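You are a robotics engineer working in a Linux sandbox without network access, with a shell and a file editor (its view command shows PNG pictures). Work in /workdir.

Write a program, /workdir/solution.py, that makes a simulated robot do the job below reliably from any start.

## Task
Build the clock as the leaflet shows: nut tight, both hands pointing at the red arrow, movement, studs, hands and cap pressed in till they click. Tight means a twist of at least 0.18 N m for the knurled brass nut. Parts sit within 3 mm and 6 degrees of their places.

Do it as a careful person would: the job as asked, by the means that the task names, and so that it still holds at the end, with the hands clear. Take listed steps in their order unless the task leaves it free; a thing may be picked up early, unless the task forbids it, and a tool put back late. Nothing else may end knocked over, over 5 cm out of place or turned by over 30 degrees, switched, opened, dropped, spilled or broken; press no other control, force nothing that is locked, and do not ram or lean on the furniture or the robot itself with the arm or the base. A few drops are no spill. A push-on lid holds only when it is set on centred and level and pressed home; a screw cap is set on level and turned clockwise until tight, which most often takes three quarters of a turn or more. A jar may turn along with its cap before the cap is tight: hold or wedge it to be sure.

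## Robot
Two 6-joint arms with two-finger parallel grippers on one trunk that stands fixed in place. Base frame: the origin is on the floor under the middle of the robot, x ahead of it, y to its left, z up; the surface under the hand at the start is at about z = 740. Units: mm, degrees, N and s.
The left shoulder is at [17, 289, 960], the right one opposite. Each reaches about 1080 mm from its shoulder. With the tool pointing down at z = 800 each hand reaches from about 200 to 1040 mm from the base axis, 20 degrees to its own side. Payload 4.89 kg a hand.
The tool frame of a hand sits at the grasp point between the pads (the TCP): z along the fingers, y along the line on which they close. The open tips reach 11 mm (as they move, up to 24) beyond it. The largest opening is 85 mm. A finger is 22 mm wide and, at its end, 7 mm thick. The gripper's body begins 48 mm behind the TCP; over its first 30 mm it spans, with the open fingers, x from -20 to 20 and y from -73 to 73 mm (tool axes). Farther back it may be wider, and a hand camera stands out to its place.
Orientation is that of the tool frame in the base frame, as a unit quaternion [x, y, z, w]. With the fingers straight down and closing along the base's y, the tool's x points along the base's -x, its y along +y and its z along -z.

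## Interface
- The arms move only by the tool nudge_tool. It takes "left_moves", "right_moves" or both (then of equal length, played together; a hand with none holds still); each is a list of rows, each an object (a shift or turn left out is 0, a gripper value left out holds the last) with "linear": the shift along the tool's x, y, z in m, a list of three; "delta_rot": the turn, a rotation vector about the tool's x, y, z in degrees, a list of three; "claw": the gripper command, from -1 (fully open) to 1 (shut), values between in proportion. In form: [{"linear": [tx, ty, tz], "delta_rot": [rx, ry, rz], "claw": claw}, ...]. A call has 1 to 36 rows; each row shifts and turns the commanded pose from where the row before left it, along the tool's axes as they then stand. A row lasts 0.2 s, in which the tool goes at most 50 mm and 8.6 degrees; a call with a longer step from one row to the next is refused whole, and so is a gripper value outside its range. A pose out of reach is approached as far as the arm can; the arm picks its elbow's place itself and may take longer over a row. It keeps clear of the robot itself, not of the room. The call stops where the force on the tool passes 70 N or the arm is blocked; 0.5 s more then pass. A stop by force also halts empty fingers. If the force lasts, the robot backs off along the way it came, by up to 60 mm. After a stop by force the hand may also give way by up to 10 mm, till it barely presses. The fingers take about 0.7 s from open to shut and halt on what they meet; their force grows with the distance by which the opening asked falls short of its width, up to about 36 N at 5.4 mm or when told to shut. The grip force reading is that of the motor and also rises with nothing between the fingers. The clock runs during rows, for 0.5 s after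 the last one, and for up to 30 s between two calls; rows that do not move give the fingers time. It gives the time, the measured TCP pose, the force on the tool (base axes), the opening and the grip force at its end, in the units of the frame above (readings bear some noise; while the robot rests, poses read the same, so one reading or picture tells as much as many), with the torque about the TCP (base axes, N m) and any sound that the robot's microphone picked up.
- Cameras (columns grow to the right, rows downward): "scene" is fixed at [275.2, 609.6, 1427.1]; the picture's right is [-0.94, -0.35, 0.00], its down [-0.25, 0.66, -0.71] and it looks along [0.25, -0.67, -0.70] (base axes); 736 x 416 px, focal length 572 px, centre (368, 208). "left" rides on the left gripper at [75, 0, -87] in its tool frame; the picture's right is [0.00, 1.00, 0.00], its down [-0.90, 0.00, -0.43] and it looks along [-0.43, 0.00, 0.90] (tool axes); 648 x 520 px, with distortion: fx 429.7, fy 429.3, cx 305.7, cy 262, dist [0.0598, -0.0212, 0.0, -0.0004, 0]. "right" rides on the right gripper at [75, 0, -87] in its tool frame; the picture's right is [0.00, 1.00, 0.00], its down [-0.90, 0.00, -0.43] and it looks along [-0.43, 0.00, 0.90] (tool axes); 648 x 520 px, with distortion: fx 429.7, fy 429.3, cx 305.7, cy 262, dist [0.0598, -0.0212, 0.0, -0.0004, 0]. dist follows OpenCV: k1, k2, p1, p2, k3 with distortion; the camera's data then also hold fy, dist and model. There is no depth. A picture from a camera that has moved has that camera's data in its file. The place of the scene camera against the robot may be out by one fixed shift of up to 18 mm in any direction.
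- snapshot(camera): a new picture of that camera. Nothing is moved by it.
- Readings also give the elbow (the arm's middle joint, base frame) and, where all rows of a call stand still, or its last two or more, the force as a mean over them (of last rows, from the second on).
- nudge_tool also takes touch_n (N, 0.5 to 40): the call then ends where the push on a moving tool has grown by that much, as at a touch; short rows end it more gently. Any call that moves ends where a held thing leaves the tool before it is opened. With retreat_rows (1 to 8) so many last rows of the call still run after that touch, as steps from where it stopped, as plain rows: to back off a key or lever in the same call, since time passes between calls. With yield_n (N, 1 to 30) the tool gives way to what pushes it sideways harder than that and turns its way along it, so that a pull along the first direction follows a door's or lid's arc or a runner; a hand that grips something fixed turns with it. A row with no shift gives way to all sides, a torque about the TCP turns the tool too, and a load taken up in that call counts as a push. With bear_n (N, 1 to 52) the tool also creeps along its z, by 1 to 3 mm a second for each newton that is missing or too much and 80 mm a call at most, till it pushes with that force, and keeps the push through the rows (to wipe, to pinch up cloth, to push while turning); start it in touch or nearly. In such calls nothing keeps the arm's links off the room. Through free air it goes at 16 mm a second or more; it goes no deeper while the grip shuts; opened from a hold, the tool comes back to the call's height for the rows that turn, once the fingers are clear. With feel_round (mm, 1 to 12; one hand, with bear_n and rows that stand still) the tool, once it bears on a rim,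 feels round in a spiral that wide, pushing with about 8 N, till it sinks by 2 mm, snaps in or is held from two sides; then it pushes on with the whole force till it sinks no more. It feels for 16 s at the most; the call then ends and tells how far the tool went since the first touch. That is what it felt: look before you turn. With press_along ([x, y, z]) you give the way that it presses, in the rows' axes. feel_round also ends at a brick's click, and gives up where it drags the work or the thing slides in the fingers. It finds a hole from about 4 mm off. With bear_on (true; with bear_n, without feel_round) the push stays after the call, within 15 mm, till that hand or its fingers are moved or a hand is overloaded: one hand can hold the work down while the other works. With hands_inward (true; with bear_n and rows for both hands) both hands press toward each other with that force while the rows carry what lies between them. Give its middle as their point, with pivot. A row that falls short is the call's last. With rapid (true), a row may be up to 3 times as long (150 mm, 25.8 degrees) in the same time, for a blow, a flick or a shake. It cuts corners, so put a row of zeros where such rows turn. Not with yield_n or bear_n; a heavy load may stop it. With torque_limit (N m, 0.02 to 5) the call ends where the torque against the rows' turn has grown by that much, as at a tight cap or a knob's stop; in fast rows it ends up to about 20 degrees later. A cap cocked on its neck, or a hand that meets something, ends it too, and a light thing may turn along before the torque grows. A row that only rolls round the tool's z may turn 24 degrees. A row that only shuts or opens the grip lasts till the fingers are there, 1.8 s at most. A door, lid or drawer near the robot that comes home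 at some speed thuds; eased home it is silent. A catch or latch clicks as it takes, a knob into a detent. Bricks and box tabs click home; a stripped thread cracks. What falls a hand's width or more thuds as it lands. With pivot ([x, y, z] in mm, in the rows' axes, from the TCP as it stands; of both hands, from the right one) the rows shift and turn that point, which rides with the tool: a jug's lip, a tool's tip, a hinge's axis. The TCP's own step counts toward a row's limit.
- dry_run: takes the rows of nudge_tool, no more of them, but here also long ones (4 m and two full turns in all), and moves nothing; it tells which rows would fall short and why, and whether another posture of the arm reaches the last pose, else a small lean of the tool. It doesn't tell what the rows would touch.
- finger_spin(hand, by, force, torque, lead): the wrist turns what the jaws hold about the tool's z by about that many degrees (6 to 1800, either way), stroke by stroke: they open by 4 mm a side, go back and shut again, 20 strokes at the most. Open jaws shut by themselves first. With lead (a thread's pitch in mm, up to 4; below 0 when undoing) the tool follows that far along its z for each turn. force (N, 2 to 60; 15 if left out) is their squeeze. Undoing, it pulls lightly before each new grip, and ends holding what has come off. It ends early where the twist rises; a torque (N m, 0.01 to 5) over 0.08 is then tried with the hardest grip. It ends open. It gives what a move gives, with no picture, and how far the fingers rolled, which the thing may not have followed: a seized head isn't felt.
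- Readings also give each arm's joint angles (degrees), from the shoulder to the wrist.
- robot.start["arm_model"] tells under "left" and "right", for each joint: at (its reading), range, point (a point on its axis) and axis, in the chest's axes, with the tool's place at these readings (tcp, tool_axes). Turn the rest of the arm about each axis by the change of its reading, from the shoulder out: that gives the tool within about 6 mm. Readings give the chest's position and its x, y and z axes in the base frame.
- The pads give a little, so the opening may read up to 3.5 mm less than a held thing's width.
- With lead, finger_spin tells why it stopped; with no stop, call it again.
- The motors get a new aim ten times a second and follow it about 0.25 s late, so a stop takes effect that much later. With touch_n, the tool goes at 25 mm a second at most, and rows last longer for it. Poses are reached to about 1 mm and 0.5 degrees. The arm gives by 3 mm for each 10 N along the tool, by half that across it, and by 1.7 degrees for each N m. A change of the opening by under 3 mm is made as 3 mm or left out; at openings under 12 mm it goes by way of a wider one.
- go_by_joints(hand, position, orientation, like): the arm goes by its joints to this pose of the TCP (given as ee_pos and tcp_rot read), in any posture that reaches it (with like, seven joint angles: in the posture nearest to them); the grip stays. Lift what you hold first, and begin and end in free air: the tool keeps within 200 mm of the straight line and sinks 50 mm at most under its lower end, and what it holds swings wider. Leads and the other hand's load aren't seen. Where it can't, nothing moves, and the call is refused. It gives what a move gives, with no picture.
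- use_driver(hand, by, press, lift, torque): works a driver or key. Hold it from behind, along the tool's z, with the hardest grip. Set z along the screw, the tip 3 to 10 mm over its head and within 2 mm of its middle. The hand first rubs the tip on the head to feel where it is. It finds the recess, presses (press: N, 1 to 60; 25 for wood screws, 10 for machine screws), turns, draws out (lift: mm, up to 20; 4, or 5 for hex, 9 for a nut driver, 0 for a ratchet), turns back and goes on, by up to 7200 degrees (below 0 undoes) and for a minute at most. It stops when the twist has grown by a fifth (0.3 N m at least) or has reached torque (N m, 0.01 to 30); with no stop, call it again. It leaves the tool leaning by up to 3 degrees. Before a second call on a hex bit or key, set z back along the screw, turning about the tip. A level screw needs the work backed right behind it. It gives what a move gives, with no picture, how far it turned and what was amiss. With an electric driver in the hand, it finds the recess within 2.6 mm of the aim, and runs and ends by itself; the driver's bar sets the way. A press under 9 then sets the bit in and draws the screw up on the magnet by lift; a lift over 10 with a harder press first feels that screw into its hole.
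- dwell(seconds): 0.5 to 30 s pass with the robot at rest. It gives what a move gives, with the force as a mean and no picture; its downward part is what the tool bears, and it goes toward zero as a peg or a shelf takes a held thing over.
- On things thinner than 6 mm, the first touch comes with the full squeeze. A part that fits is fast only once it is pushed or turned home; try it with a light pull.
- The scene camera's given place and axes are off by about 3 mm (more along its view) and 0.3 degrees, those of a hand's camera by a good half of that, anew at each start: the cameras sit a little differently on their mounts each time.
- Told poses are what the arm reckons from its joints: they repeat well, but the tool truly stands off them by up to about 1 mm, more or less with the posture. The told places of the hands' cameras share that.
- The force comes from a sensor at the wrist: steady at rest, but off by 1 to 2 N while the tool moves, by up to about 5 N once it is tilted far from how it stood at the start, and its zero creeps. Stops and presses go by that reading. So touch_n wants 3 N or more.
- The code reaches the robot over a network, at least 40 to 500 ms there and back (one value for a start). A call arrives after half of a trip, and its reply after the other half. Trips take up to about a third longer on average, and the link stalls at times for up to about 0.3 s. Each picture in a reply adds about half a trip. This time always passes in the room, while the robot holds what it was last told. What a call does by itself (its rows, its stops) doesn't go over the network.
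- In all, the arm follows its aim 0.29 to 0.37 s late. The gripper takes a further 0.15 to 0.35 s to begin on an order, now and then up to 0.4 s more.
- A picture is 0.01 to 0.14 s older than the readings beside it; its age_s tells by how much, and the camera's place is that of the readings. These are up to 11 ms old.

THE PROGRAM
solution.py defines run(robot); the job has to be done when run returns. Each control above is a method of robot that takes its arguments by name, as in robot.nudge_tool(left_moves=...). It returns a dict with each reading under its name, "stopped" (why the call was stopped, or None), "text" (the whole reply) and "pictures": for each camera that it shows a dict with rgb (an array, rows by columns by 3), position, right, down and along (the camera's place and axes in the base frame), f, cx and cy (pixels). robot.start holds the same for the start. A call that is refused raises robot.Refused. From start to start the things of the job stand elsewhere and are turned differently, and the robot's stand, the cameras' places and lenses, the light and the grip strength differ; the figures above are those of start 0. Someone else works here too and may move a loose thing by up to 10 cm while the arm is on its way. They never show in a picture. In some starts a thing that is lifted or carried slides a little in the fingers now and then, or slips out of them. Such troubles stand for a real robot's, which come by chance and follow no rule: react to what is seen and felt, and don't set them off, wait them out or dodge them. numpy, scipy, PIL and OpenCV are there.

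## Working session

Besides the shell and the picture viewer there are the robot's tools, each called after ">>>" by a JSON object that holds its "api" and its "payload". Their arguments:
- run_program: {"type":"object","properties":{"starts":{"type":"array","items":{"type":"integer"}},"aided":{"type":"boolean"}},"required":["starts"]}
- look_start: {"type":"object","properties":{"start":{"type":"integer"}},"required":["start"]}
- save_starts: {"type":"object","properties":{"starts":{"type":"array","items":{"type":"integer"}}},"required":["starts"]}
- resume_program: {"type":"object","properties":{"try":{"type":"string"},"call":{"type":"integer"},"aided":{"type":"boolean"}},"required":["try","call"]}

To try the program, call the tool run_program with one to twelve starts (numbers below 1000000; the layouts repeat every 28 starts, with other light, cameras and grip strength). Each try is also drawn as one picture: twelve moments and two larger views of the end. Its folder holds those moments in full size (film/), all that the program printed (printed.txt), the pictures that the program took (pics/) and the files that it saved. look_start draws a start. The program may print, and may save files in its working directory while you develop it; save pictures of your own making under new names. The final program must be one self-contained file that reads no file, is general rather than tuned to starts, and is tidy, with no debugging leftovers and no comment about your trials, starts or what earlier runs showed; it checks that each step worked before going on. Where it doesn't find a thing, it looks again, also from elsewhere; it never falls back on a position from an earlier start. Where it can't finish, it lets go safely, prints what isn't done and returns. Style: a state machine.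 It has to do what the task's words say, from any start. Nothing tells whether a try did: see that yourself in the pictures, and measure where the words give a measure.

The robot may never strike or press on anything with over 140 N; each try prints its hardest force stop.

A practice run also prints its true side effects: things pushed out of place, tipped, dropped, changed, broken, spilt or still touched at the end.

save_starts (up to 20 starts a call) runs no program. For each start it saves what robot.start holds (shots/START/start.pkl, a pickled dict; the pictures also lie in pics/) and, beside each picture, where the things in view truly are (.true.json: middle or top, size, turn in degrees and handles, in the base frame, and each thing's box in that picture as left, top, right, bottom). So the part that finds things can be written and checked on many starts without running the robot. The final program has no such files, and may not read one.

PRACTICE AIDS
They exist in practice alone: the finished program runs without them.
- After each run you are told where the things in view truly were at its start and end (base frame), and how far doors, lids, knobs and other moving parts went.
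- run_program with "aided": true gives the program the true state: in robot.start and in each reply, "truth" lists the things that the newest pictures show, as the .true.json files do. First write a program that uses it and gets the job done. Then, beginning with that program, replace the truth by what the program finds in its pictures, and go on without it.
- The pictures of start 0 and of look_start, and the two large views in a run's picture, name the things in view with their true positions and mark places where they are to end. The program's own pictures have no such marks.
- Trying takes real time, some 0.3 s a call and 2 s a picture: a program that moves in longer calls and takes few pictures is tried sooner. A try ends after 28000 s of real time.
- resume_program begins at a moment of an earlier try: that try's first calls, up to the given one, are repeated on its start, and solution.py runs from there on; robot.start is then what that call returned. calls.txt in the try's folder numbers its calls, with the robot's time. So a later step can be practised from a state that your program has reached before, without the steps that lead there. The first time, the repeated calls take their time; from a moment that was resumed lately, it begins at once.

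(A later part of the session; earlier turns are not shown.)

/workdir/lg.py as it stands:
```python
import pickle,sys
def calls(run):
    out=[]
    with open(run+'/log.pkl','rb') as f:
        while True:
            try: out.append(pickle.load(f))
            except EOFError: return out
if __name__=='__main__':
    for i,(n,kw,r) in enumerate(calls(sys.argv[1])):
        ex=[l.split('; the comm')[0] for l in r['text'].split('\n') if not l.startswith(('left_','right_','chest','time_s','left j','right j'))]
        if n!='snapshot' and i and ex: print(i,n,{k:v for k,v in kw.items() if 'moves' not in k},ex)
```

```bash
cd /workdir; cat src/g_job.py
```

```text
# ---------------------------------------------------------------- the job

PARK = {"left": pose((400.0, 560.0, 1020.0), tool_axes(0)), "right": pose((330.0, -420.0, 1100.0), tool_axes(0))}
LOOKOUTS = ((400.0, 240.0, -15.0), (560.0, 240.0, -12.0), (710.0, 370.0, -5.0), (690.0, 165.0, -5.0))   # x, y, lean
THREAD_PITCH, TIGHT, AIMED_TWIST = 1.5, 0.18, 0.27
PUSHES = (14.0, 21.0, 30.0)
EMPTY_GAP, WEAK_GRIP = 1.3, 36.0
CLEAR_RISE = 55.0
TRIES_PER_STEP = 20


class State(Enum):
    SURVEY = auto()
    CALIBRATE = auto()
    CHOOSE = auto()
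    LOOK = auto()
    PICK = auto()
    HAND_OVER = auto()
    SET_ASIDE = auto()
    SET_IN = auto()
    TIGHTEN = auto()
    CHECK = auto()
    PRESS = auto()
    INSPECT = auto()
    RECOVER = auto()
    FINISH = auto()
    DONE = auto()


class Job:
    """The state machine. Each state has a method of its name, which returns the next state."""

    def __init__(self, robot):
        self.rig, self.bench = Rig(robot), Bench()
        self.planner = Planner(self.rig, self.bench)
        self.uncalibrated = list(HANDS)
        self.surveys, self.tries = 0, dict.fromkeys(LEAFLET + [None], 0)
        self.views, self.part, self.grasp = [], None, None
        self.hand, self.held, self.held_gap = HANDS[0], None, 0.0
        self.unchecked, self.clicks_before = False, 0
        self.faults = []

    def run(self):
        state = State.SURVEY
        while state is not State.DONE:
            if state in (State.CHOOSE, State.RECOVER):
                self.tries[self.step] += 1
                state = state if self.tries[self.step] <= TRIES_PER_STEP else State.FINISH
            try:
                state = getattr(self, state.name.lower())()
            except Trouble as trouble:
                print(f"{self.step or 'inspection'}: {trouble}")
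                state = State.DONE if state is State.FINISH else State.RECOVER

    @property
    def step(self):
        return next((step for step in LEAFLET if step not in self.bench.done), None)

    @property
    def clicked(self):
        return self.rig.clicks > self.clicks_before

    # ------------------------------------------------------------ finding things

    def survey(self):
        """Both hands look over their halves of the table, from other places each time."""
        outward = (0.0, -35.0, 25.0)[self.surveys % 3]
        self.surveys += 1
        self.views = []
        self.park(self.hand, OTHER[self.hand])
        for x, y, lean in LOOKOUTS:
            axes = tool_axes(0, lean)
            self.rig.travel({hand: pose((x, SIDE[hand] * (y + outward), 1130.0) - axes @ CAMERA_PLACE, axes)
                             for hand in HANDS}, self.bench.solids(), gap=FULL_GAP)
            self.views += [self.rig.snapshot(hand) for hand in HANDS]
        self.go("right", pose((590.0, 0.0, 1040.0), tool_axes(0, -12)))
        self.views.append(self.rig.snapshot("right"))
        self.find_dial(self.views)
        if self.uncalibrated:
            return State.CALIBRATE
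        self.views += self.look_at_dial()
        self.bench.take_stock(self.views)
        return State.CHOOSE

    def calibrate(self):
        """Measures how each hand's camera sits on its mount, from the dial's holes."""
        top = carry(self.bench.dial, DIAL_HEIGHT * Z)
        while self.uncalibrated:
            hand, views = self.uncalibrated[-1], []
            outward = self.rig.arms[hand].outward(top) / 2
            for yaw, lean, distance in ((-45, 0, 250), (0, 18, 230), (45, 0, 250)):
                axes = tool_axes(outward + yaw, lean)
                self.go(hand, pose(top - axes @ (distance * CAMERA_AXIS + CAMERA_PLACE), axes))
                views.append(self.rig.snapshot(hand))
            self.find_dial(views)
            fix = mount_error(self.bench.dial, views)
            if fix is None:
                raise Trouble(f"the {hand} camera doesn't show the dial's holes well")
            self.rig.mount[self.uncalibrated.pop()] = fix
            self.views += views
        for view in self.views:
            view.correct(self.rig.mount[view.hand])
        self.find_dial(self.views[-6:])
        self.bench.take_stock(self.views)
        return State.CHOOSE

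    def choose(self):
        """Settles which hand goes for which part. One that isn't in sight may have fallen into its seat."""
        if self.step is None:
            return State.INSPECT
        if not self.unchecked:
            self.grasp = self.planner.errand(self.step)
            unsure = (part for part in self.bench.loose if part.kind is self.step.kind and not part.examined)
            self.part = self.grasp.part if self.grasp else next(unsure, None)
            if self.part is not None:
                self.hand = self.grasp.hand if self.grasp else nearer_hand(self.part.middle)
                return State.LOOK
            if self.tries[self.step] <= 2:
                raise Trouble("none is in sight that can be grasped")
        return State.TIGHTEN if self.step.kind is NUT else State.PRESS

    def look(self):
        """Takes two close pictures of the part, and plans the grasp anew from them."""
        hand, part = self.hand, self.part
        self.views = []
        for slant in (42.0, 8.0):
            tool = self.planner.viewpoint(hand, part.middle, slant, 175.0, [part])
            if tool is not None:
                self.go(hand, tool, FULL_GAP)
                self.views.append(self.rig.snapshot(hand))
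        found = self.bench.look_closer(part, self.views) if self.views else part
        if found is None:
            raise Trouble(f"the {part.kind.name} isn't where it was seen")
        self.bench.refresh(found, self.views)
        grasp = self.planner.grasp(hand, self.step, found)
        if not (grasp and self.grasp) or grasp.cost > self.grasp.cost + 15 or self.bench.topmost(found) is not found:
            return State.CHOOSE
        self.grasp = grasp
        return State.PICK

    # ------------------------------------------------------------ moving parts

    def pick(self):
        """Checks from just above that the part is still there, grasps it and lifts it."""
        hand, grasp, rig = self.hand, self.grasp, self.rig
        self.go(hand, shifted(grasp.tool, STAND_OFF * Z), grasp.opening)
        part = self.bench.adjust(grasp.part, self.views + [rig.snapshot(hand)])
        if part.misfit > GOOD_FIT + 0.1:
            raise Trouble(f"the {part.kind.name} has been moved")
        tool = part.pose @ inverse(grasp.part.pose) @ grasp.tool
        rig.slide(hand, shifted(tool, 30 * Z))
        self.bench.misses.append(part)
        if grasp.thin:
            short = rig.touch(hand, shifted(tool, -4 * Z), 3.5, 2.5) - 4
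        else:
            short = rig.touch(hand, tool)
        if short > 2.5:
            raise Trouble(f"the fingers met something {short:.0f} mm too early")
        if rig.readings["stopped"] and not grasp.thin:
            rig.rise(hand, 0.8)
        narrowest = EMPTY_GAP if grasp.use is Use.SET_ASIDE else grasp.width - 3.6
        if not narrowest < rig.grip(hand, 0.0) < grasp.width + 2.5:
            raise Trouble(f"the fingers closed to {rig.gap(hand):.0f} mm, not to {grasp.width:.0f} mm")
        self.bench.misses.pop()
        self.bench.loose.remove(grasp.part)
        self.held, self.held_gap = held_by(rig.tool(hand), part), rig.gap(hand)
        rig.rise(hand, STAND_OFF)
        self.check_hold()
        return {Use.SET_IN: State.SET_IN, Use.PASS_ON: State.HAND_OVER, Use.SET_ASIDE: State.SET_ASIDE}[grasp.use]

    def hand_over(self):
        """The other hand takes the part by its top, so that it can set it in from above."""
        giver, taker, kind, rig = self.hand, OTHER[self.hand], self.held.kind, self.rig
        meeting = self.planner.meeting(giver, self.step, self.held)
        if meeting is None:
            return State.SET_ASIDE
        giving, taking = meeting
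        planned = Part(kind, giving @ self.held.pose)
        self.go(giver, giving)
        rig.travel({taker: shifted(taking, 110 * planned.axis)}, self.bench.solids(), gap=kind.width + 16)
        rig.slide(taker, shifted(taking, STAND_OFF * planned.axis))
        self.check_hold()
        part = self.held_part_in(rig.snapshot(taker))
        short = rig.touch(taker, part.pose @ inverse(planned.pose) @ taking, 6.0)
        if short > 2.5 or not -3.6 < rig.grip(taker, 0.0) - kind.width < 2.5:
            rig.grip(taker, kind.width + 16)
            rig.slide(taker, shifted(taking, 110 * planned.axis))
            raise Trouble("the other hand didn't get hold of it")
        rig.grip(giver, self.held_gap + 14)
        self.hand, self.held, self.held_gap = taker, held_by(rig.tool(taker), part), rig.gap(taker)
        rig.slide(taker, shifted(rig.aim[taker], 40 * planned.axis), 20.0)
        rig.follow({hand: straight(rig.aim[hand], rig.aim[hand] @ pose(-45 * Z)) for hand in HANDS})
        self.park(giver)
        self.check_hold()
        return State.SET_IN

    def set_aside(self):
        """Puts the held part down on a free spot, where it is easier to get at."""
        hand, rig = self.hand, self.rig
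        tool = self.planner.free_spot(hand, self.held)
        self.go(hand, shifted(tool, 40 * Z))
        self.check_hold()
        rig.touch(hand, shifted(tool, -6 * Z), 4.0, 4.0)
        self.bench.loose.append(Part(self.held.kind, rig.tool(hand) @ self.held.pose))
        self.let_go()
        return State.CHOOSE

    def set_in(self):
        """Lowers the held part into its seat, and pushes it home if it is one that clicks."""
        hand, step, rig = self.hand, self.step, self.rig
        kind, self.clicks_before = step.kind, rig.clicks
        for width in (2.0, 3.5, 5.0):
            seat = self.sight_seat()
            if seat is None:
                return State.SET_ASIDE
            above = shifted(seat, (step.entry + 8) * Z)
            rig.follow({hand: straight(rig.aim[hand], above, 20.0) + [above]})
            self.check_hold()
            proud = max(0.0, tip_reach(kind.width) - self.held.pose[2, 3]) if kind is WASHER else 0.0
            goal = shifted(seat, (BUSH_TOP - NUT.seat if kind is NUT else proud) * Z)
            rig.touch(hand, shifted(goal, -6 * Z), 7.0, 2.5)
            self.check_hold()
            if kind in (HOUR, MINUTE):
                self.aim_blade(self.held_part_in(rig.snapshot(hand)))
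            if 2.5 < rig.height_over(hand, goal) < step.entry + 5:
                rig.feel_in(hand, PUSHES[1] if kind.clicks else 9.0, width)
            if kind is NUT and rig.height_over(hand, goal) < -4:
                # Upside down, the nut slides over its thread; passing it on turns it over.
                rig.rise(hand, step.entry + 25)
                self.held = Part(kind, self.held.pose @ pose(kind.top * Z, turn(X, 180)))
                return State.HAND_OVER
            if kind.clicks and rig.height_over(hand, goal) < 4:
                self.push_home()
            if self.clicked or rig.height_over(hand, goal) < 3.5:
                self.unchecked = True
                self.let_go()
                return State.TIGHTEN if kind is NUT else State.CHECK
            rig.rise(hand, step.entry + 10)
        raise Trouble("it doesn't go into its seat")

    def tighten(self):
        """Runs the nut down its thread stroke by stroke, and then turns it on while reading the twist."""
        rig = self.rig
        left = self.feel_top()
        if not -2 < left < BUSH_TOP - NUT.seat + 3:
            self.unchecked = False
            raise Trouble("it isn't on its thread")
        hand = self.hand
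        rig.rise(hand, 3.0)
        for _ in range(16):
            ahead = self.take_nut(left)
            before, pushed = rig.tool(hand)[2, 3], rig.aim[hand] @ pose(1.5 * Z)
            stiff = rig.follow({hand: [pushed] * 2 + screwed(pushed, ahead, THREAD_PITCH * (left > 1))}, torque_limit=0.12)
            left -= before - rig.tool(hand)[2, 3]
            if stiff and left > 3.5:
                rig.follow({hand: screwed(rig.aim[hand], rig.arms[hand].roll_range(rig.angles(hand))[0])})
            elif stiff and self.twist_nut():
                self.let_go()
                return State.PRESS
        raise Trouble("it doesn't get tight")

    # ------------------------------------------------------------ checking

    def check(self):
        """A part is done if it has clicked, where it should, and shows in its seat. A loose blade is aimed again."""
        step, view = self.step, self.rig.snapshot(self.hand)
        self.locate_dial(view)
        part = self.bench.in_seat(step, [view])
        if part is not None and (self.clicked or not step.kind.clicks):
            return self.accept()
        if part is not None and step.kind in (HOUR, MINUTE) and abs(self.bench.askew(part)) > 2.5:
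            self.rig.touch(self.hand, shifted(self.rig.aim[self.hand], (2 - CLEAR_RISE) * Z))
            self.rig.grip(self.hand, 0.0)
            self.aim_blade(part)
            self.let_go()
        return State.PRESS

    def press(self):
        """Feels with the finger tips how high the part sits, and presses one that clicks home."""
        step, rig = self.step, self.rig
        high = self.feel_top()
        if step.kind.clicks and -2 < high < min(step.entry, 8.0) - 1:
            before = rig.tool(self.hand)
            self.clicks_before = rig.clicks
            self.push_home()
            high += rig.height_over(self.hand, before)
        rig.rise(self.hand, CLEAR_RISE)
        if not -min(2.5, step.kind.middle) < high < 1.5:
            self.unchecked = False
            raise Trouble(f"the finger tips find its seat {high:+.0f} mm off its height")
        return self.accept()

    def inspect(self):
        """Looks the finished clock over; studs or a cap that are missing are set in again."""
        views = self.look_at_dial()
        for step in LEAFLET:
            if step.kind.pin or step.kind is CAP:
                if self.bench.in_seat(step, views) is None:
                    self.bench.done.remove(step)
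                    self.unchecked = True
                    return State.CHOOSE
        for kind in (HOUR, MINUTE):
            askew = abs(self.bench.askew(self.bench.fit_seat(Step(kind), views)))
            if askew > 6:
                self.faults.append(f"the {kind.name} is {askew:.0f} degrees off the arrow")
        return State.FINISH

    def recover(self):
        """Gets the hands clear, puts down what is still held, and starts over from a new survey."""
        self.get_clear()
        return State.SURVEY

    def finish(self):
        """Leaves the hands empty and clear of the clock, and tells what isn't done."""
        missing = [str(step) for step in LEAFLET if step not in self.bench.done] + self.faults
        print("Not done: " + ", ".join(missing) if missing else "The clock is built.")
        self.get_clear()
        self.park(*HANDS)
        return State.DONE

    # ------------------------------------------------------------ shared moves

    def park(self, *hands):
        for hand in hands:
            if row_count(self.rig.aim[hand], PARK[hand]) > 0.5:
                self.rig.travel({hand: PARK[hand]}, self.bench.solids())

    def go(self, hand, goal, gap=None):
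        """Takes a hand to a pose through free air, once the other one is out of the way."""
        self.park(OTHER[hand])
        self.rig.travel({hand: goal}, self.bench.solids(), self.held.points if self.held else [0 * Z], gap)

    def get_clear(self):
        rig = self.rig
        self.held_gap = rig.gap(self.hand)
        if self.held_gap < EMPTY_GAP:
            self.held = None
        for hand in HANDS:
            rig.forget_aim(hand)
            if rig.aim[hand][2, 3] < TRAVEL_HEIGHT - 10:
                if self.held is None and rig.squeeze(hand) > 3:
                    rig.grip(hand, rig.gap(hand) + 8)
                rig.rise(hand, min(60.0, TRAVEL_HEIGHT - rig.aim[hand][2, 3]))
        if self.held is not None:
            self.set_aside()

    def check_hold(self):
        if self.rig.gap(self.hand) < EMPTY_GAP:
            raise Trouble("it slipped out of the fingers")
        if abs(self.rig.gap(self.hand) - self.held_gap) > 1.5:
            raise Trouble("it has shifted in the fingers")

    def let_go(self):
        self.rig.grip(self.hand, max(self.rig.gap(self.hand), self.held.kind.width if self.held else 0) + 10)
        self.held = None
        self.rig.rise(self.hand, CLEAR_RISE)

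    def accept(self):
        seat = self.step.seat(self.bench.dial)
        self.bench.loose = [part for part in self.bench.loose if np.linalg.norm(part.pose[:3, 3] - seat[:3, 3]) > 6]
        self.bench.done.append(self.step)
        self.unchecked = False
        return State.CHOOSE

    def find_dial(self, views):
        dial = find_dial(views, self.bench.filled, self.bench.dial)
        if dial is None:
            raise Trouble("the dial isn't in sight")
        self.bench.dial = dial

    def look_at_dial(self):
        """Takes pictures of the whole dial from two sides, and finds it anew in them."""
        top, views = carry(self.bench.dial, DIAL_HEIGHT * Z), []
        hand = nearer_hand(top)
        for yaw in (-40, 40):
            axes = tool_axes(self.rig.arms[hand].outward(top) / 2 + yaw)
            self.go(hand, pose(top - axes @ (280 * CAMERA_AXIS + CAMERA_PLACE), axes), FULL_GAP)
            views.append(self.rig.snapshot(hand))
        self.find_dial(views)
        return views

    def locate_dial(self, view):
        """Corrects the dial's pose from a close view, and tells whether it shows there."""
        for slack in (3.0, 7.0):
            dial = refine_dial(self.bench.dial, [view], self.bench.filled, slack)
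            if dial is not None:
                self.bench.dial = dial
                return True
        return False

    def held_part_in(self, view):
        """The held part where the view shows it, as it may have slid or turned in the fingers."""
        tool = self.rig.tool(self.hand)
        part = Part(self.held.kind, tool @ self.held.pose)
        fingers = [] if view.hand == self.hand else [carry(tool, piece) for piece in finger_pieces(self.rig.gap(self.hand))]
        return self.bench.fit_held(part, view, tool, fingers)

    def sight_seat(self):
        """From over the seat, measures the dial and the held part; gives the tool's pose for seating it."""
        hand, step, rig = self.hand, self.step, self.rig
        for height in (HOVER, HOVER + 15, HOVER + 60):
            planned = self.planner.seat(hand, step, self.held, (step.kind.width + 10,))
            if planned is None:
                return None
            aside = 45 * planned[:3, 1] * np.sign(-planned[0, 1] or 1) if step.kind in (NUT, MINUTE) else 0 * Z
            self.go(hand, shifted(planned, (step.entry + height) * Z + aside))
            self.check_hold()
            view = rig.snapshot(hand)
            if self.locate_dial(view):
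                self.held = Part(step.kind, inverse(view.tool) @ self.held_part_in(view).pose)
                seat = seating(step, self.bench.dial, self.held, planned)
                if row_count(planned, seat) < 3:
                    return seat
        raise Trouble("the dial isn't where it was")

    def push_home(self):
        """Pushes harder and harder, till the part clicks."""
        for force in PUSHES:
            if not self.clicked:
                self.rig.push(self.hand, force)

    def aim_blade(self, part):
        """Turns a clock hand that is held on the spindle till it points at the arrow."""
        hand, rig, askew = self.hand, self.rig, self.bench.askew(part)
        if abs(askew) > 1.5:
            rig.slide(hand, moved_by(rig.aim[hand], part.pose[:3, 3], np.r_[0, 0, 0, -askew * Z]))

    def feel_top(self):
        """How far over its proper height the finger tips meet the top of the step's part."""
        step, rig = self.step, self.rig
        self.hand, tool = self.planner.pressing(step, self.hand)
        self.go(self.hand, shifted(tool, 50 * Z), step.kind.straddle)
        before = self.bench.dial
        self.locate_dial(rig.snapshot(self.hand))
        tool = self.bench.dial @ inverse(before) @ tool
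        rig.slide(self.hand, shifted(tool, 25 * Z))
        return rig.touch(self.hand, shifted(tool, -4 * Z), 4.0) - 4

    def take_nut(self, left):
        """Winds the open hand back and grips the nut, which has so far left to go; gives the roll ahead."""
        hand, rig = self.hand, self.rig
        rig.grip(hand, NUT.width + 10)
        level = NUT.seat + max(left, 0.0) + 2.5 + tip_reach(NUT.width)
        start = pose(carry(self.bench.dial, level * Z), frame(-Z, rig.aim[hand][:3, 0]))
        back, ahead = rig.arms[hand].roll_range(rig.angles(hand))
        rig.follow({hand: straight(rig.aim[hand], start, 10.0) + screwed(start, back)})
        if abs(rig.grip(hand, 0.0) - NUT.width) > 3.6:
            raise Trouble("the fingers don't find the nut")
        return ahead - back

    def twist_nut(self):
        """Turns the seated nut on in small steps, bearing down so that the dial holds; tells whether it is tight."""
        hand, rig = self.hand, self.rig
        self.take_nut(0.0)
        rig.slide(hand, rig.aim[hand] @ pose(2.5 * Z))
        zero = rig.twist(hand)
        slowly = [rig.aim[hand] @ pose(axes=turn(Z, angle)) for angle in range(2, 73, 2)]
        tight = bool(rig.follow({hand: slowly}, torque_limit=TIGHT + 0.02))
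        for _ in range(10):
            rig.follow({hand: [rig.aim[hand] @ pose(axes=turn(Z, 4))] * 3})
            tight = tight or rig.twist(hand) - zero > TIGHT
            if rig.twist(hand) - zero > AIMED_TWIST:
                return True
        if rig.squeeze(hand) < WEAK_GRIP:
            # The pads slip on the knurl before that, and drag the nut farthest in one quick sweep.
            rig.follow({hand: screwed(rig.aim[hand], min(180.0, rig.arms[hand].roll_range(rig.angles(hand))[1]))})
        return tight


def run(robot):
    Job(robot).run()
```

```bash
cd /workdir; ./build.sh final; wc solution.py; awk 'length>120' solution.py | wc -l; cat src/z_dev.py; cat exp/trace.py; cat tq.sh; cat tr.sh; cat nf.sh; ls runs | tail -5
```

```text
  2128  12618 104212 solution.py
11


# ---- development harness (not part of the final program)
import pickle as _pickle, time as _time
np.set_printoptions(precision=2, suppress=True, linewidth=220)
_RESUME = None


class _Recorder:
    def __init__(self, robot):
        self.robot, self.Refused, self.start, self.n = robot, robot.Refused, robot.start, 0
        self.file, self.old = open("log.pkl", "wb"), None
        if _RESUME:
            self.old = open("/workdir/runs/%s/log.pkl" % _RESUME[0], "rb")
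            self.start = self.replay("start")
        self.store("start", {}, self.start)

    def replay(self, name):
        was, _, reply = _pickle.load(self.old)
        assert was == name, "replay differs at call %d: %s, was %s" % (self.n + 1, name, was)
        reply["pictures"] = {c: dict(p, rgb=cv2.imdecode(p["rgb"], 1)) for c, p in reply["pictures"].items()}
        return reply

    def store(self, name, kw, reply):
        out = dict(reply)
        out["pictures"] = {c: dict(p, rgb=cv2.imencode(".png", p["rgb"])[1]) for c, p in reply.get("pictures", {}).items()}
        _pickle.dump((name, kw, out), self.file); self.file.flush()

    def __getattr__(self, name):
        def call(**kw):
            if _RESUME and self.n < _RESUME[1]:
                reply = self.replay(name)
            else:
                reply = getattr(self.robot, name)(**kw)
            self.n += 1
            self.store(name, kw, reply)
            return reply
        return call


_run = run


def run(robot):
    import traceback
    recorder, out, plain = _Recorder(robot), open("notes.txt", "w"), print
    def to_file(*a, **k):
        plain(f"[{recorder.n}]", *a, file=out); out.flush()
    globals()["print"] = to_file
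    globals()["_recorder"] = recorder
    t = _time.time()
    try:
        _run(recorder)
    except Exception:
        to_file(traceback.format_exc())
        plain("CRASH", traceback.format_exc()[-200:])
    plain("real time %.0f s, cpu %.0f s" % (_time.time() - t, _time.process_time()))


def _trace():
    def short(x):
        if isinstance(x, Part): return '%s(%s t%.0f b%.0f m%.2f)' % (x.kind.name[:4], x.pose[:3, 3].round(1), x.tilt, bearing(x.pose[:3, 0] if x.kind.keyed and x.tilt < 20 else x.axis), x.misfit)
        if isinstance(x, Grasp): return 'G(%s %s c%.0f open%.0f lean%.0f %s)' % (x.hand, x.use.name, x.cost, x.opening, angle_between(x.tool[:3, 2], -Z), short(x.part))
        if isinstance(x, float): return '%.2f' % x
        if isinstance(x, np.ndarray) and x.shape == (4, 4): return '%s b%.1f' % (x[:3, 3].round(1), bearing(x[:3, 0]))
        return str(x)[:100]
    def wrap(cls, name, show):
        f = getattr(cls, name)
        def g(self, *a, **k):
            t = _time.process_time()
            r = f(self, *a, **k)
            s = show(self, r, a, k)
            if s: print('   ' + name, s, *(['cpu%.0f' % (_time.process_time() - t)] if _time.process_time() - t > 3 else []))
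            return r
        setattr(cls, name, g)
    def state(name):
        f = getattr(Job, name)
        def g(self):
            if name != 'choose': print(name.upper(), self.step, 't%.0f' % self.rig.readings['time_s'])
            _pickle.dump(self.rig.mount, open('mount.pkl', 'wb'))
            return f(self)
        setattr(Job, name, g)
    for s in State:
        if s is not State.DONE: state(s.name.lower())
    def true(view, p):
        tr = [x for x in getattr(view, 'truth', None) or [] if np.linalg.norm(np.array(x['centre']) - (p.points.min(0) + p.points.max(0)) / 2) < 14 and p.kind.name.split()[0] in x['name']]
        return ' err%s y%.0f t%.0f' % (((p.points.min(0) + p.points.max(0)) / 2 - tr[0]['centre']).round(1), tr[0]['yaw'], tr[0]['tilt']) if tr else ''
    snap = Rig.snapshot
    def snapshot(self, hand):
        v = snap(self, hand); v.truth = self.readings.get('truth'); return v
    Rig.snapshot = snapshot
    wrap(Planner, 'errand', lambda s, r, a, k: short(r))
    wrap(Bench, 'take_stock', lambda s, r, a, k: 'dial ' + short(s.dial) + ' racks %d rest %s n=%d ' % (len(s.racks), s.rest is not None, len(s.loose)) + ' '.join('%s(%.0f,%.0f,%.0f t%.0f m%.2f)' % (p.kind.name[:3], *p.middle - TABLE * Z, p.tilt, p.misfit) for p in s.loose))
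    wrap(Bench, 'look_closer', lambda s, r, a, k: short(r) + (true(a[1][-1], r) if r else ''))
    wrap(Bench, 'fit_held', lambda s, r, a, k: 'moved %s turn %.1f m%.2f' % ((a[2][:3, :3].T @ (r.pose[:3, 3] - a[0].pose[:3, 3])).round(1), np.linalg.norm(turn_vector(r.pose[:3, :3] @ a[0].pose[:3, :3].T)), r.misfit) + true(a[1], r))
    wrap(Bench, 'fit_seat', lambda s, r, a, k: '%s m%.2f d%.1f turn %.1f' % (a[0], r.misfit, level_distance(r.pose[:3, 3], a[0].seat(s.dial)[:3, 3]), wrapped(bearing(r.pose[:3, 0]) - bearing(s.dial[:3, 0]))))
    wrap(Job, 'locate_dial', lambda s, r, a, k: '%s %s' % (r, short(s.bench.dial)))
    wrap(Job, 'twist_nut', lambda s, r, a, k: '%s %.2f' % (r, s.rig.twist(s.hand)))
    wrap(Job, 'take_nut', lambda s, r, a, k: 'left %.1f ahead %.0f z %.1f' % (a[0], r, s.rig.tool(s.hand)[2, 3]))
    wrap(Job, 'feel_top', lambda s, r, a, k: short(r))
    wrap(Rig, 'touch', lambda s, r, a, k: '%.0fN %.1f %s%s' % (a[2] if len(a) > 2 else 5, r, 'stop' if s.readings['stopped'] else '', ''.join(' ' + l for l in s.readings['text'].split('\n') if l.startswith('heard'))))
    wrap(Rig, 'grip', lambda s, r, a, k: '%s %.1f %.0fN' % (a[0], r, s.readings[a[0] + '_grasp_force']) if a[1] == 0 else '')
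    wrap(Rig, 'feel_in', lambda s, r, a, k: ' | '.join(l.split('; the comm')[0].split(': ', 1)[-1][:60] for l in s.readings['text'].split('\n') if l.startswith(('the ', 'heard', 'stopped'))) + ' z%.1f' % s.tool(a[0])[2, 3])
    pick = Job.pick
    def p(self):
        print('    ' + short(self.grasp)); return pick(self)
    Job.pick = p
    adj = Bench.adjust
    def adjust(self, part, views):
        r = adj(self, part, views)
        if len(views) == 3: print('   adjust', (r.pose[:3, 3] - part.pose[:3, 3]).round(1), 'm%.2f' % r.misfit)
        return r
    Bench.adjust = adjust


_trace()
#!/bin/bash
./tr.sh "$@" | grep -v 'slipped out\|Not done: teal 12, teal 3, teal 6, teal 9, orange 1, orange 2, orange 4' | awk '{k=$0; sub(/^\[[0-9]*\] /,"",k); if(k==p){n++}else{ if(n)print "   (x" n+1 ")"; n=0; print}; p=k}'
for r in "$@"; do echo -n "$r drops $(grep -c DROP runs/$r/notes.txt) slips $(grep -c 'slipped out' runs/$r/notes.txt) $(grep '\] FINISH' runs/$r/notes.txt | cut -d' ' -f3-4) clicks $(python3 -c "
from lg import calls
print(sum('snap' in l for n,k,r in calls('runs/$r') for l in r.get('text','').splitlines() if l.startswith('heard')))"); "; done; echo
#!/bin/bash
# tr.sh run...: troubles and the unusual
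for r in "$@"; do [ -f runs/$r/notes.txt ] || continue; echo "== $r $(grep twist_nut runs/$r/notes.txt | awk '{printf "%s %s ", $3,$4}') aside:$(grep -c '\] SET_ASIDE' runs/$r/notes.txt) feel:$(grep -c feel_in runs/$r/notes.txt) $(grep 'fit_seat.*hand' runs/$r/notes.txt | tail -2 | awk '{printf "%s ", $8}') $(grep '\] PRESS' runs/$r/notes.txt | grep -v nut | cut -c1-26 | tr '\n' ';') $(grep -c 'crack\|thud' runs/$r/notes.txt)"; grep -v "^\[[0-9]*\]    \|^\[[0-9]*\] [A-Z_]* " runs/$r/notes.txt | sed 's/ stud at//g; s/ o.clock//g' | cut -c1-130; done
f () 
{ 
    awk -v a=$2 -v b=$3 '{n=substr($1,2,length($1)-2)+0; if(n>=a&&n<=b)print}' runs/$1/notes.txt | sed -E 's/(tea|ora)\([^)]*\) ?//g' | cut -c1-${4:-230}
}
039_start13
039_start2
039_start4
039_start7
039_start9
```

>>> {"api": "run_program", "payload": {"starts": [140,141]}}

```text
start 140: the program ran to its end; ended at 1005 s after 530 calls; force stops 0; side effects: none; picture: runs/040_start140/film.png
truly, at the start (base frame, mm): marbled clock dial middle [656.0, -22.0, 748.0], turned 179.0 degrees; yellow centre cover middle [690.0, 269.0, 745.0], turned 112.0 degrees; steel washer middle [709.0, -291.0, 758.0], turned -80.0 degrees; small orange stud middle [473.0, 234.0, 748.0], turned -94.0 degrees; large teal stud middle [454.0, 76.0, 750.0], turned -92.0 degrees; small orange stud middle [496.0, 138.0, 748.0], turned 57.0 degrees; small orange stud middle [558.0, 288.0, 748.0], turned 142.0 degrees; small orange stud middle [625.0, 186.0, 748.0], turned 29.0 degrees; large teal stud middle [583.0, 138.0, 760.0], turned -90.0 degrees; small orange stud middle [436.0, -141.0, 750.0], turned 143.0 degrees; small orange stud middle [541.0, -220.0, 760.0], turned -90.0 degrees; large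 teal stud middle [488.0, -285.0, 750.0], turned 53.0 degrees; large teal stud middle [583.0, -178.0, 760.0], turned -90.0 degrees; small orange stud middle [583.0, -220.0, 760.0], turned -90.0 degrees; small orange stud middle [616.0, -259.0, 748.0], turned -166.0 degrees; clock movement middle [723.0, 139.0, 758.0], turned -15.0 degrees
truly, at the end (base frame, mm): marbled clock dial middle [656.0, -24.0, 748.0], turned 179.0 degrees; yellow centre cover middle [656.0, -24.0, 762.0], turned 94.0 degrees; steel washer middle [656.0, -24.0, 769.0], turned -54.0 degrees; small orange stud middle [724.0, 14.0, 758.0], turned 58.0 degrees; large teal stud middle [658.0, 53.0, 758.0], turned -78.0 degrees; small orange stud middle [722.0, -63.0, 758.0], turned 122.0 degrees; large teal stud middle [579.0, -22.0, 758.0], turned -91.0 degrees; small orange stud middle [696.0, 42.0, 758.0], turned -24.0 degrees; small orange stud middle [589.0, -61.0, 758.0], turned -31.0 degrees; large teal stud middle [733.0, -25.0, 758.0], turned 67.0 degrees; large teal stud middle [655.0, -101.0, 758.0], turned -91.0 degrees; small orange stud middle [617.0, -90.0, 758.0], turned -76.0 degrees; small orange stud middle [694.0, -91.0, 758.0], turned -152.0 degrees; clock movement middle [656.0, -24.0, 773.0], turned 177.0 degrees; knurled brass nut middle [656.0, -24.0, 774.0], turned 104.0 degrees; short hour hand middle [656.0, -42.0, 782.0], turned 179.0 degrees
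The clock is built.

start 141: the program ran to its end; ended at 1039 s after 533 calls; force stops 0; side effects: none; picture: runs/040_start141/film.png
truly, at the start (base frame, mm): marbled clock dial middle [572.0, 23.0, 748.0], turned -90.0 degrees; yellow centre cover middle [402.0, 67.0, 745.0], turned -56.0 degrees; steel washer middle [675.0, -215.0, 758.0], turned -90.0 degrees; small orange stud middle [488.0, 303.0, 748.0], turned -54.0 degrees; large teal stud middle [401.0, 192.0, 750.0], turned 75.0 degrees; small orange stud middle [362.0, 120.0, 748.0], turned -8.0 degrees; small orange stud middle [619.0, 260.0, 748.0], turned 116.0 degrees; small orange stud middle [583.0, 230.0, 760.0], turned -90.0 degrees; large teal stud middle [679.0, 161.0, 750.0], turned 72.0 degrees; small orange stud middle [474.0, -132.0, 748.0], turned 144.0 degrees; small orange stud middle [542.0, -167.0, 760.0], turned -81.0 degrees; large teal stud middle [481.0, -302.0, 750.0], turned 8.0 degrees; large teal stud middle [576.0, -118.0, 760.0], turned -81.0 degrees; small orange stud middle [583.0, -160.0, 760.0], turned -81.0 degrees; small orange stud middle [590.0, -201.0, 760.0], turned -81.0 degrees; clock movement middle [773.0, 185.0, 766.0], turned -69.0 degrees
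truly, at the end (base frame, mm): marbled clock dial middle [572.0, 22.0, 748.0], turned -90.0 degrees; yellow centre cover middle [571.0, 23.0, 762.0], turned -57.0 degrees; small orange stud middle [610.0, 89.0, 758.0], turned 127.0 degrees; large teal stud middle [571.0, 99.0, 758.0], turned 75.0 degrees; small orange stud middle [533.0, 89.0, 758.0], turned 116.0 degrees; small orange stud middle [638.0, 61.0, 758.0], turned 36.0 degrees; small orange stud middle [533.0, -45.0, 758.0], turned -105.0 degrees; large teal stud middle [572.0, -55.0, 758.0], turned 56.0 degrees; small orange stud middle [505.0, 60.0, 758.0], turned -114.0 degrees; small orange stud middle [610.0, -44.0, 758.0], turned -83.0 degrees; large teal stud middle [495.0, 22.0, 758.0], turned 23.0 degrees; large teal stud middle [649.0, 23.0, 758.0], turned -80.0 degrees; small orange stud middle [638.0, -16.0, 758.0], turned -81.0 degrees; small orange stud middle [505.0, -17.0, 758.0], turned -21.0 degrees; knurled brass nut middle [572.0, 22.0, 774.0], turned -20.0 degrees; short hour hand middle [590.0, 23.0, 782.0], turned -89.0 degrees
movement: the movement isn't where it was seen
The clock is built.
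```

View /workdir/runs/040_start141/film.png

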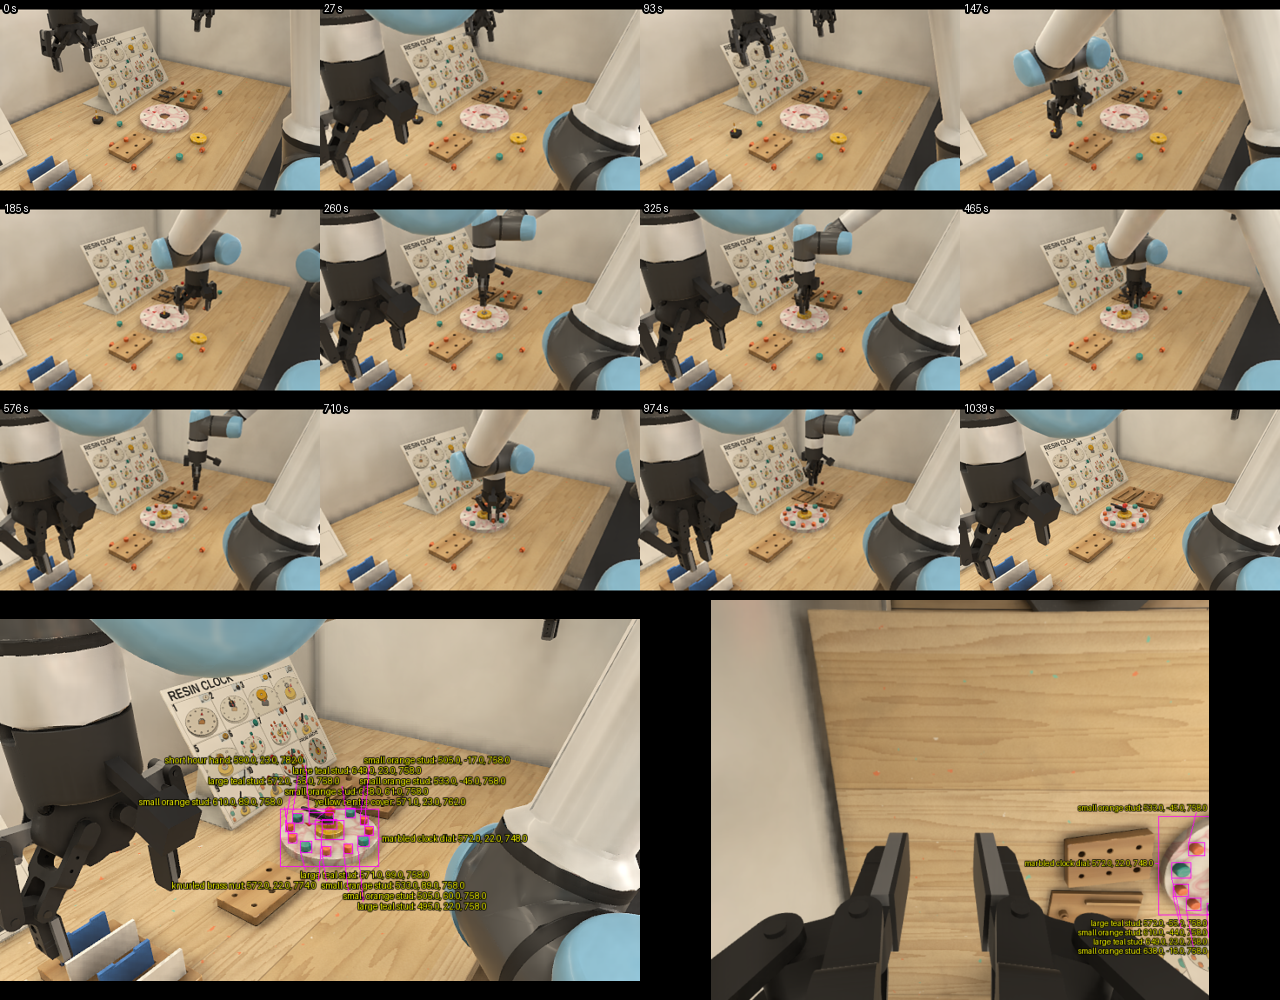

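```bash
cd /workdir; cp solution.py final_040.py; ls runs/040_start140; cat exp/drop.py exp/lift.py exp/few.py; cat endv.py; cat st.py; cat tru.py
```

```text
calls.txt
film
film.png
pics
printed.txt
solution.py

# ---- practice only: lets go of each part once on its way, and leaves the studs out
import random as _random
_DROP = {MOVEMENT, COVER, WASHER, NUT, HOUR, MINUTE, CAP}
_armed = [None]
Job.step = property(lambda self: next((s for s in LEAFLET if s not in self.bench.done and not s.kind.pin), None))
_set_in, _call = Job.set_in, Rig.call
def _dset_in(self):
    if self.step.kind in _DROP:
        _DROP.discard(self.step.kind); _armed[0] = self.hand
    return _set_in(self)
def _dcall(self, control, **a):
    h = _armed[0]
    if h and control == 'nudge_tool' and h + '_moves' in a:
        rows = a[h + '_moves']; _armed[0] = None
        rnd = _random.Random(int(self.tool(h)[0, 3] * 10))
        k = rnd.randrange(max(1, len(rows) - 1))
        print('   DROP at row', k, 'of', len(rows))
        rows[k]['claw'] = claw_for(min(85, self.gap(h) + 14))
        rows += [{}] * max(0, min(36, k + 6) - len(rows)); rows[:] = [dict(r) for r in rows]
        rows[min(k + 4, len(rows) - 1)]['claw'] = 1.0
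        r = _call(self, control, **a)
        _call(self, control, **{h + '_moves': [{'claw': 1.0}]})
        return r
    return _call(self, control, **a)
Job.set_in, Rig.call = _dset_in, _dcall
def _inspect(self):
    top = carry(self.bench.dial, DIAL_HEIGHT * Z); hand = "left" if top[1] > 0 else "right"
    for yaw in (-40, 40):
        axes = tool_axes(self.rig.arms[hand].outward(top) / 2 + yaw)
        self.go(hand, pose(top - axes @ (280 * CAMERA_AXIS + CAMERA_PLACE), axes), FULL_GAP); v = self.rig.snapshot(hand)
    for k in (HOUR, MINUTE, CAP): self.bench.fit_seat(Step(k), [v])
    return State.FINISH
Job.inspect = _inspect

# ---- practice only: the drop comes at the lift instead
Job.set_in = _set_in
_pick, _rise, _picking = Job.pick, Rig.rise, [None]
def _dpick(self):
    _picking[0] = self.grasp.part.kind
    try: return _pick(self)
    finally: _picking[0] = None
def _drise(self, hand, height):
    if height == STAND_OFF and _picking[0] in _DROP:
        _DROP.discard(_picking[0]); _armed[0] = hand
    return _rise(self, hand, height)
Job.pick, Rig.rise = _dpick, _drise
_DROP -= {COVER, MOVEMENT}
TRIES_PER_STEP = 10
# endv.py RUN...: the last picture of each try, cut to the dial
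import sys,re
from dev import *
ims=[]
for run in sys.argv[1:]:
    L=calls('runs/'+run); c=[i for i,(n,k,r) in enumerate(L) if n=='snapshot'][-2:]
    for i in c[-1:] if len(sys.argv)>4 else c:
        im=cv2.imdecode(list(L[i][2]['pictures'].values())[0]['rgb'],1)[60:440,110:500,::-1].copy()
        cv2.putText(im,run[4:],(5,22),0,0.7,(0,0,255),2); ims.append(im)
mont(ims,min(4,len(ims)),'v/m.png',1 if len(ims)<5 else 0.8)
from dev import *
def survey(run,end):
    "views of the survey that ends at call end, a bench with the dial"
    V=views_of('runs/'+run,pickle.load(open(f'runs/{run}/mount.pkl','rb')),end,end-16)
    vs=[v for i,v in V.items() if i>end-16][-9:]
    return vs
def bench_for(vs,done):
    b=Bench(); b.dial=find_dial(vs,[],None); b.done=[Step(k) for k in (MOVEMENT,COVER,WASHER,NUT,HOUR,MINUTE)[:done]]
    return b
def sh(x): return '%s(%s t%.0f b%.0f m%.2f)'%(x.kind.name[:4],((x.points.min(0)+x.points.max(0))/2).round(0),x.tilt,bearing(x.pose[:3,0] if x.kind.keyed and x.tilt<20 else x.axis),x.misfit)
def masks(vs,c,colour,out='v/m.png',reach=60):
    vs=sorted((v for v in vs if v.sees(np.array(c))),key=lambda v:np.linalg.norm(v.position-c))[:3]
    return [crop(v,np.array(c,float),reach,colour=colour,size=260) for v in vs]
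# tru.py RUN name a b: changes in the true state of a thing
import sys
from lg import calls
run,name,a,b=sys.argv[1],sys.argv[2],int(sys.argv[3]),int(sys.argv[4]); last=None
for i,(n,kw,r) in enumerate(calls('runs/'+run)):
    if a<=i<=b:
        for t in r.get('truth') or []:
            if name in t['name']:
                s=([round(x) for x in t['centre']],round(t['yaw']),round(t['tilt']))
                if s!=last: print(i,t['name'],*s)
                last=s
```

```bash
cd /workdir; for r in runs/035_* runs/039_* runs/040_*; do echo $r $(stat -c %y $r/solution.py | cut -c12-19) $(stat -c %y $r/film.png | cut -c12-19) $(tail -1 $r/printed.txt); done; ls runs/040_start140/pics | wc -l; ls runs/040_start140/pics | tail -5; nproc; df -h /workdir | tail -1
```

```text
runs/035_start118 18:12:58 00:00:00 real time 1605 s, cpu 106 s
runs/035_start122 18:13:46 00:00:00 real time 1788 s, cpu 122 s
runs/035_start124 18:13:03 00:00:00 real time 1815 s, cpu 107 s
runs/035_start126 18:13:45 00:00:00 real time 1721 s, cpu 107 s
runs/035_start129 18:13:02 00:00:00 real time 1877 s, cpu 110 s
runs/035_start132 18:13:06 00:00:00 real time 1823 s, cpu 113 s
runs/035_start133 18:13:50 00:00:00 real time 1561 s, cpu 112 s
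runs/035_start135 18:13:48 00:00:00 real time 1795 s, cpu 93 s
runs/039_start0 21:09:16 00:00:00 real time 952 s, cpu 241 s
runs/039_start1 21:09:17 00:00:00 real time 839 s, cpu 251 s
runs/039_start11 21:09:15 00:00:00 real time 1415 s, cpu 278 s
runs/039_start13 21:09:50 00:00:00 real time 1285 s, cpu 391 s
runs/039_start2 21:09:49 00:00:00 real time 1319 s, cpu 411 s
runs/039_start4 21:09:53 00:00:00 real time 1761 s, cpu 235 s
runs/039_start7 21:09:18 00:00:00 real time 2418 s, cpu 295 s
runs/039_start9 21:09:54 00:00:00 real time 1723 s, cpu 246 s
runs/040_start140 21:53:50 00:00:00 The clock is built.
runs/040_start141 21:53:48 00:00:00 The clock is built.
256
576_right.png
578_right.json
578_right.png
580_right.json
580_right.png
2
/dev/vda        252G   12G   70G  15% /
```

```bash
cd /workdir; for s in 0 1 2 13; do echo "== $s"; python3 tru.py 039_start$s movement 0 400 2>&1 | head -0; python3 - <<EOF
from lg import calls
last=None
for i,(n,kw,r) in enumerate(calls('runs/039_start$s')):
    for t in r.get('truth') or []:
        if 'movement' in t['name']:
            s=([round(x) for x in t['centre']],round(t['yaw']),round(t['tilt']))
            if s!=last: print(i,*s, end=' | ')
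            last=s
print()
EOF
grep -m1 take_stock runs/039_start$s/notes.txt | cut -c1-70; done; . nf.sh; f 039_start0 30 130 170
```

```text
== 0
0 [723, 139, 758] -15 90 | 39 [724, 138, 758] -3 90 | 40 [724, 138, 802] 0 91 | 41 [519, -13, 872] 90 46 | 42 [520, -12, 872] 90 46 | 44 [520, -13, 872] 90 46 | 48 [519, -42, 900] 90 46 | 49 [519, -73, 931] 90 46 | 50 [519, -73, 931] 90 45 | 51 [680, -7, 766] 100 107 | 81 [680, -7, 766] 101 107 | 82 [680, -7, 766] 99 107 | 83 [680, -7, 766] 100 107 | 111 [680, -8, 766] 98 107 | 140 [680, -8, 766] 96 107 | 
[30]    take_stock dial [656.2 -22.1 739.9] b-90.7 racks 2 rest True n
== 1
0 [773, 185, 766] -69 0 | 40 [773, 185, 809] -69 1 | 41 [575, 23, 777] -91 18 | 72 [575, 22, 777] -95 17 | 74 [576, 22, 777] -95 17 | 134 [576, 22, 777] -94 16 | 
[30]    take_stock dial [572.1  22.6 739.8] b0.2 racks 2 rest True n=1
== 2
0 [760, 190, 758] 66 90 | 39 [760, 190, 758] 163 90 | 40 [760, 190, 802] 161 90 | 41 [520, -13, 873] 89 45 | 47 [520, -13, 872] 89 45 | 48 [520, -42, 901] 89 45 | 49 [520, -73, 933] 89 45 | 51 [716, -47, 763] -138 100 | 
[30]    take_stock dial [701.1 -34.  740.3] b4.8 racks 3 rest True n=1
== 13
0 [654, 24, 758] -46 90 | 39 [655, 24, 758] -115 90 | 40 [655, 24, 803] -115 90 | 41 [520, -12, 873] 91 45 | 48 [520, -40, 901] 91 45 | 49 [520, -72, 932] 91 45 | 51 [802, -39, 779] 178 23 | 113 [802, -39, 779] 178 24 | 142 [802, -39, 779] 177 24 | 172 [803, -40, 780] 178 24 | 173 [803, -40, 780] 178 25 | 
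[30]    take_stock dial [804.1 -39.5 739. ] b-91.6 racks 2 rest True n
[30]    take_stock dial [656.2 -22.1 739.9] b-90.7 racks 2 rest True n=19 cov(691,269,5 t0 m0.07) mov(706,137,18 t90 m0.32) cap(677,-348,6 t0 m0.11) nut(403,-305,4 t0 m0.
[30]    errand G(left PASS_ON c15 open46 lean0 move([697.7 136.8 758. ] t90 b3 m0.32))
[30] LOOK movement t53
[34]    look_closer move([698.4 137.  758. ] t90 b3 m0.25) err[ 1.1 -1.6  0. ] y-15 t90
[34]     G(left PASS_ON c15 open46 lean0 move([698.4 137.  758. ] t90 b3 m0.25))
[34] PICK movement t90
[36]    adjust [-0.1 -0.1 -0.3] m0.10
[38]    touch 5N 0.2 
[39]    grip left 36.0 36N
[40] HAND_OVER movement t105
[44]    fit_held moved [-0.1  0.1  0. ] turn 0.7 m0.30 err[ 0.   5.7 -5.5] y90 t46
[45]    touch 6N 0.8 
[46]    grip right 9.6 36N
[50] SET_IN movement t128
[50]    DROP at row 11 of 14
[52] movement: it slipped out of the fingers
[52] RECOVER movement t135
[54] SURVEY movement t138
[74]    take_stock dial [656.  -21.6 739.8] b-90.7 racks 2 rest True n=19 cov(691,268,6 t0 m0.09) mov(663,-15,36 t114 m0.33) cap(678,-348,6 t0 m0.17) nut(403,-306,4 t0 m0
[74]    errand G(right PASS_ON c16 open46 lean24 move([656.7 -17.9 779.1] t114 b27 m0.33))
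[74] LOOK movement t170
[78]    look_closer move([657.3 -19.2 772.4] t108 b28 m0.25) err[-5.5 -6.2  6.3] y100 t107 cpu4
[78]    errand None
[78] PRESS movement t205
[80]    locate_dial True [656.3 -22.2 739.9] b-90.7
[82]    touch 4N 29.4 stop
[82]    feel_top 25.37
[83] movement: the finger tips find its seat +25 mm off its height
[83] RECOVER movement t218
[83] SURVEY movement t218
[103]    take_stock dial [656.  -21.8 739.8] b-90.7 racks 2 rest True n=19 cov(691,269,5 t0 m0.07) mov(661,-15,36 t114 m0.31) cap(677,-348,6 t0 m0.14) nut(402,-306,4 t0 m
[103]    errand G(right PASS_ON c16 open46 lean24 move([654.8 -17.7 779.1] t114 b24 m0.31))
[103] LOOK movement t249
[107]    look_closer move([657.2 -19.  772. ] t107 b26 m0.25) err[-5.1 -6.2  6.1] y100 t107 cpu4
[107]    errand None
[107] PRESS movement t284
[109]    locate_dial True [656.3 -21.8 739.8] b-90.7
[111]    touch 4N 28.9 stop
[111]    feel_top 24.87
[112] movement: the finger tips find its seat +25 mm off its height
[112] RECOVER movement t296
[112] SURVEY movement t296
```

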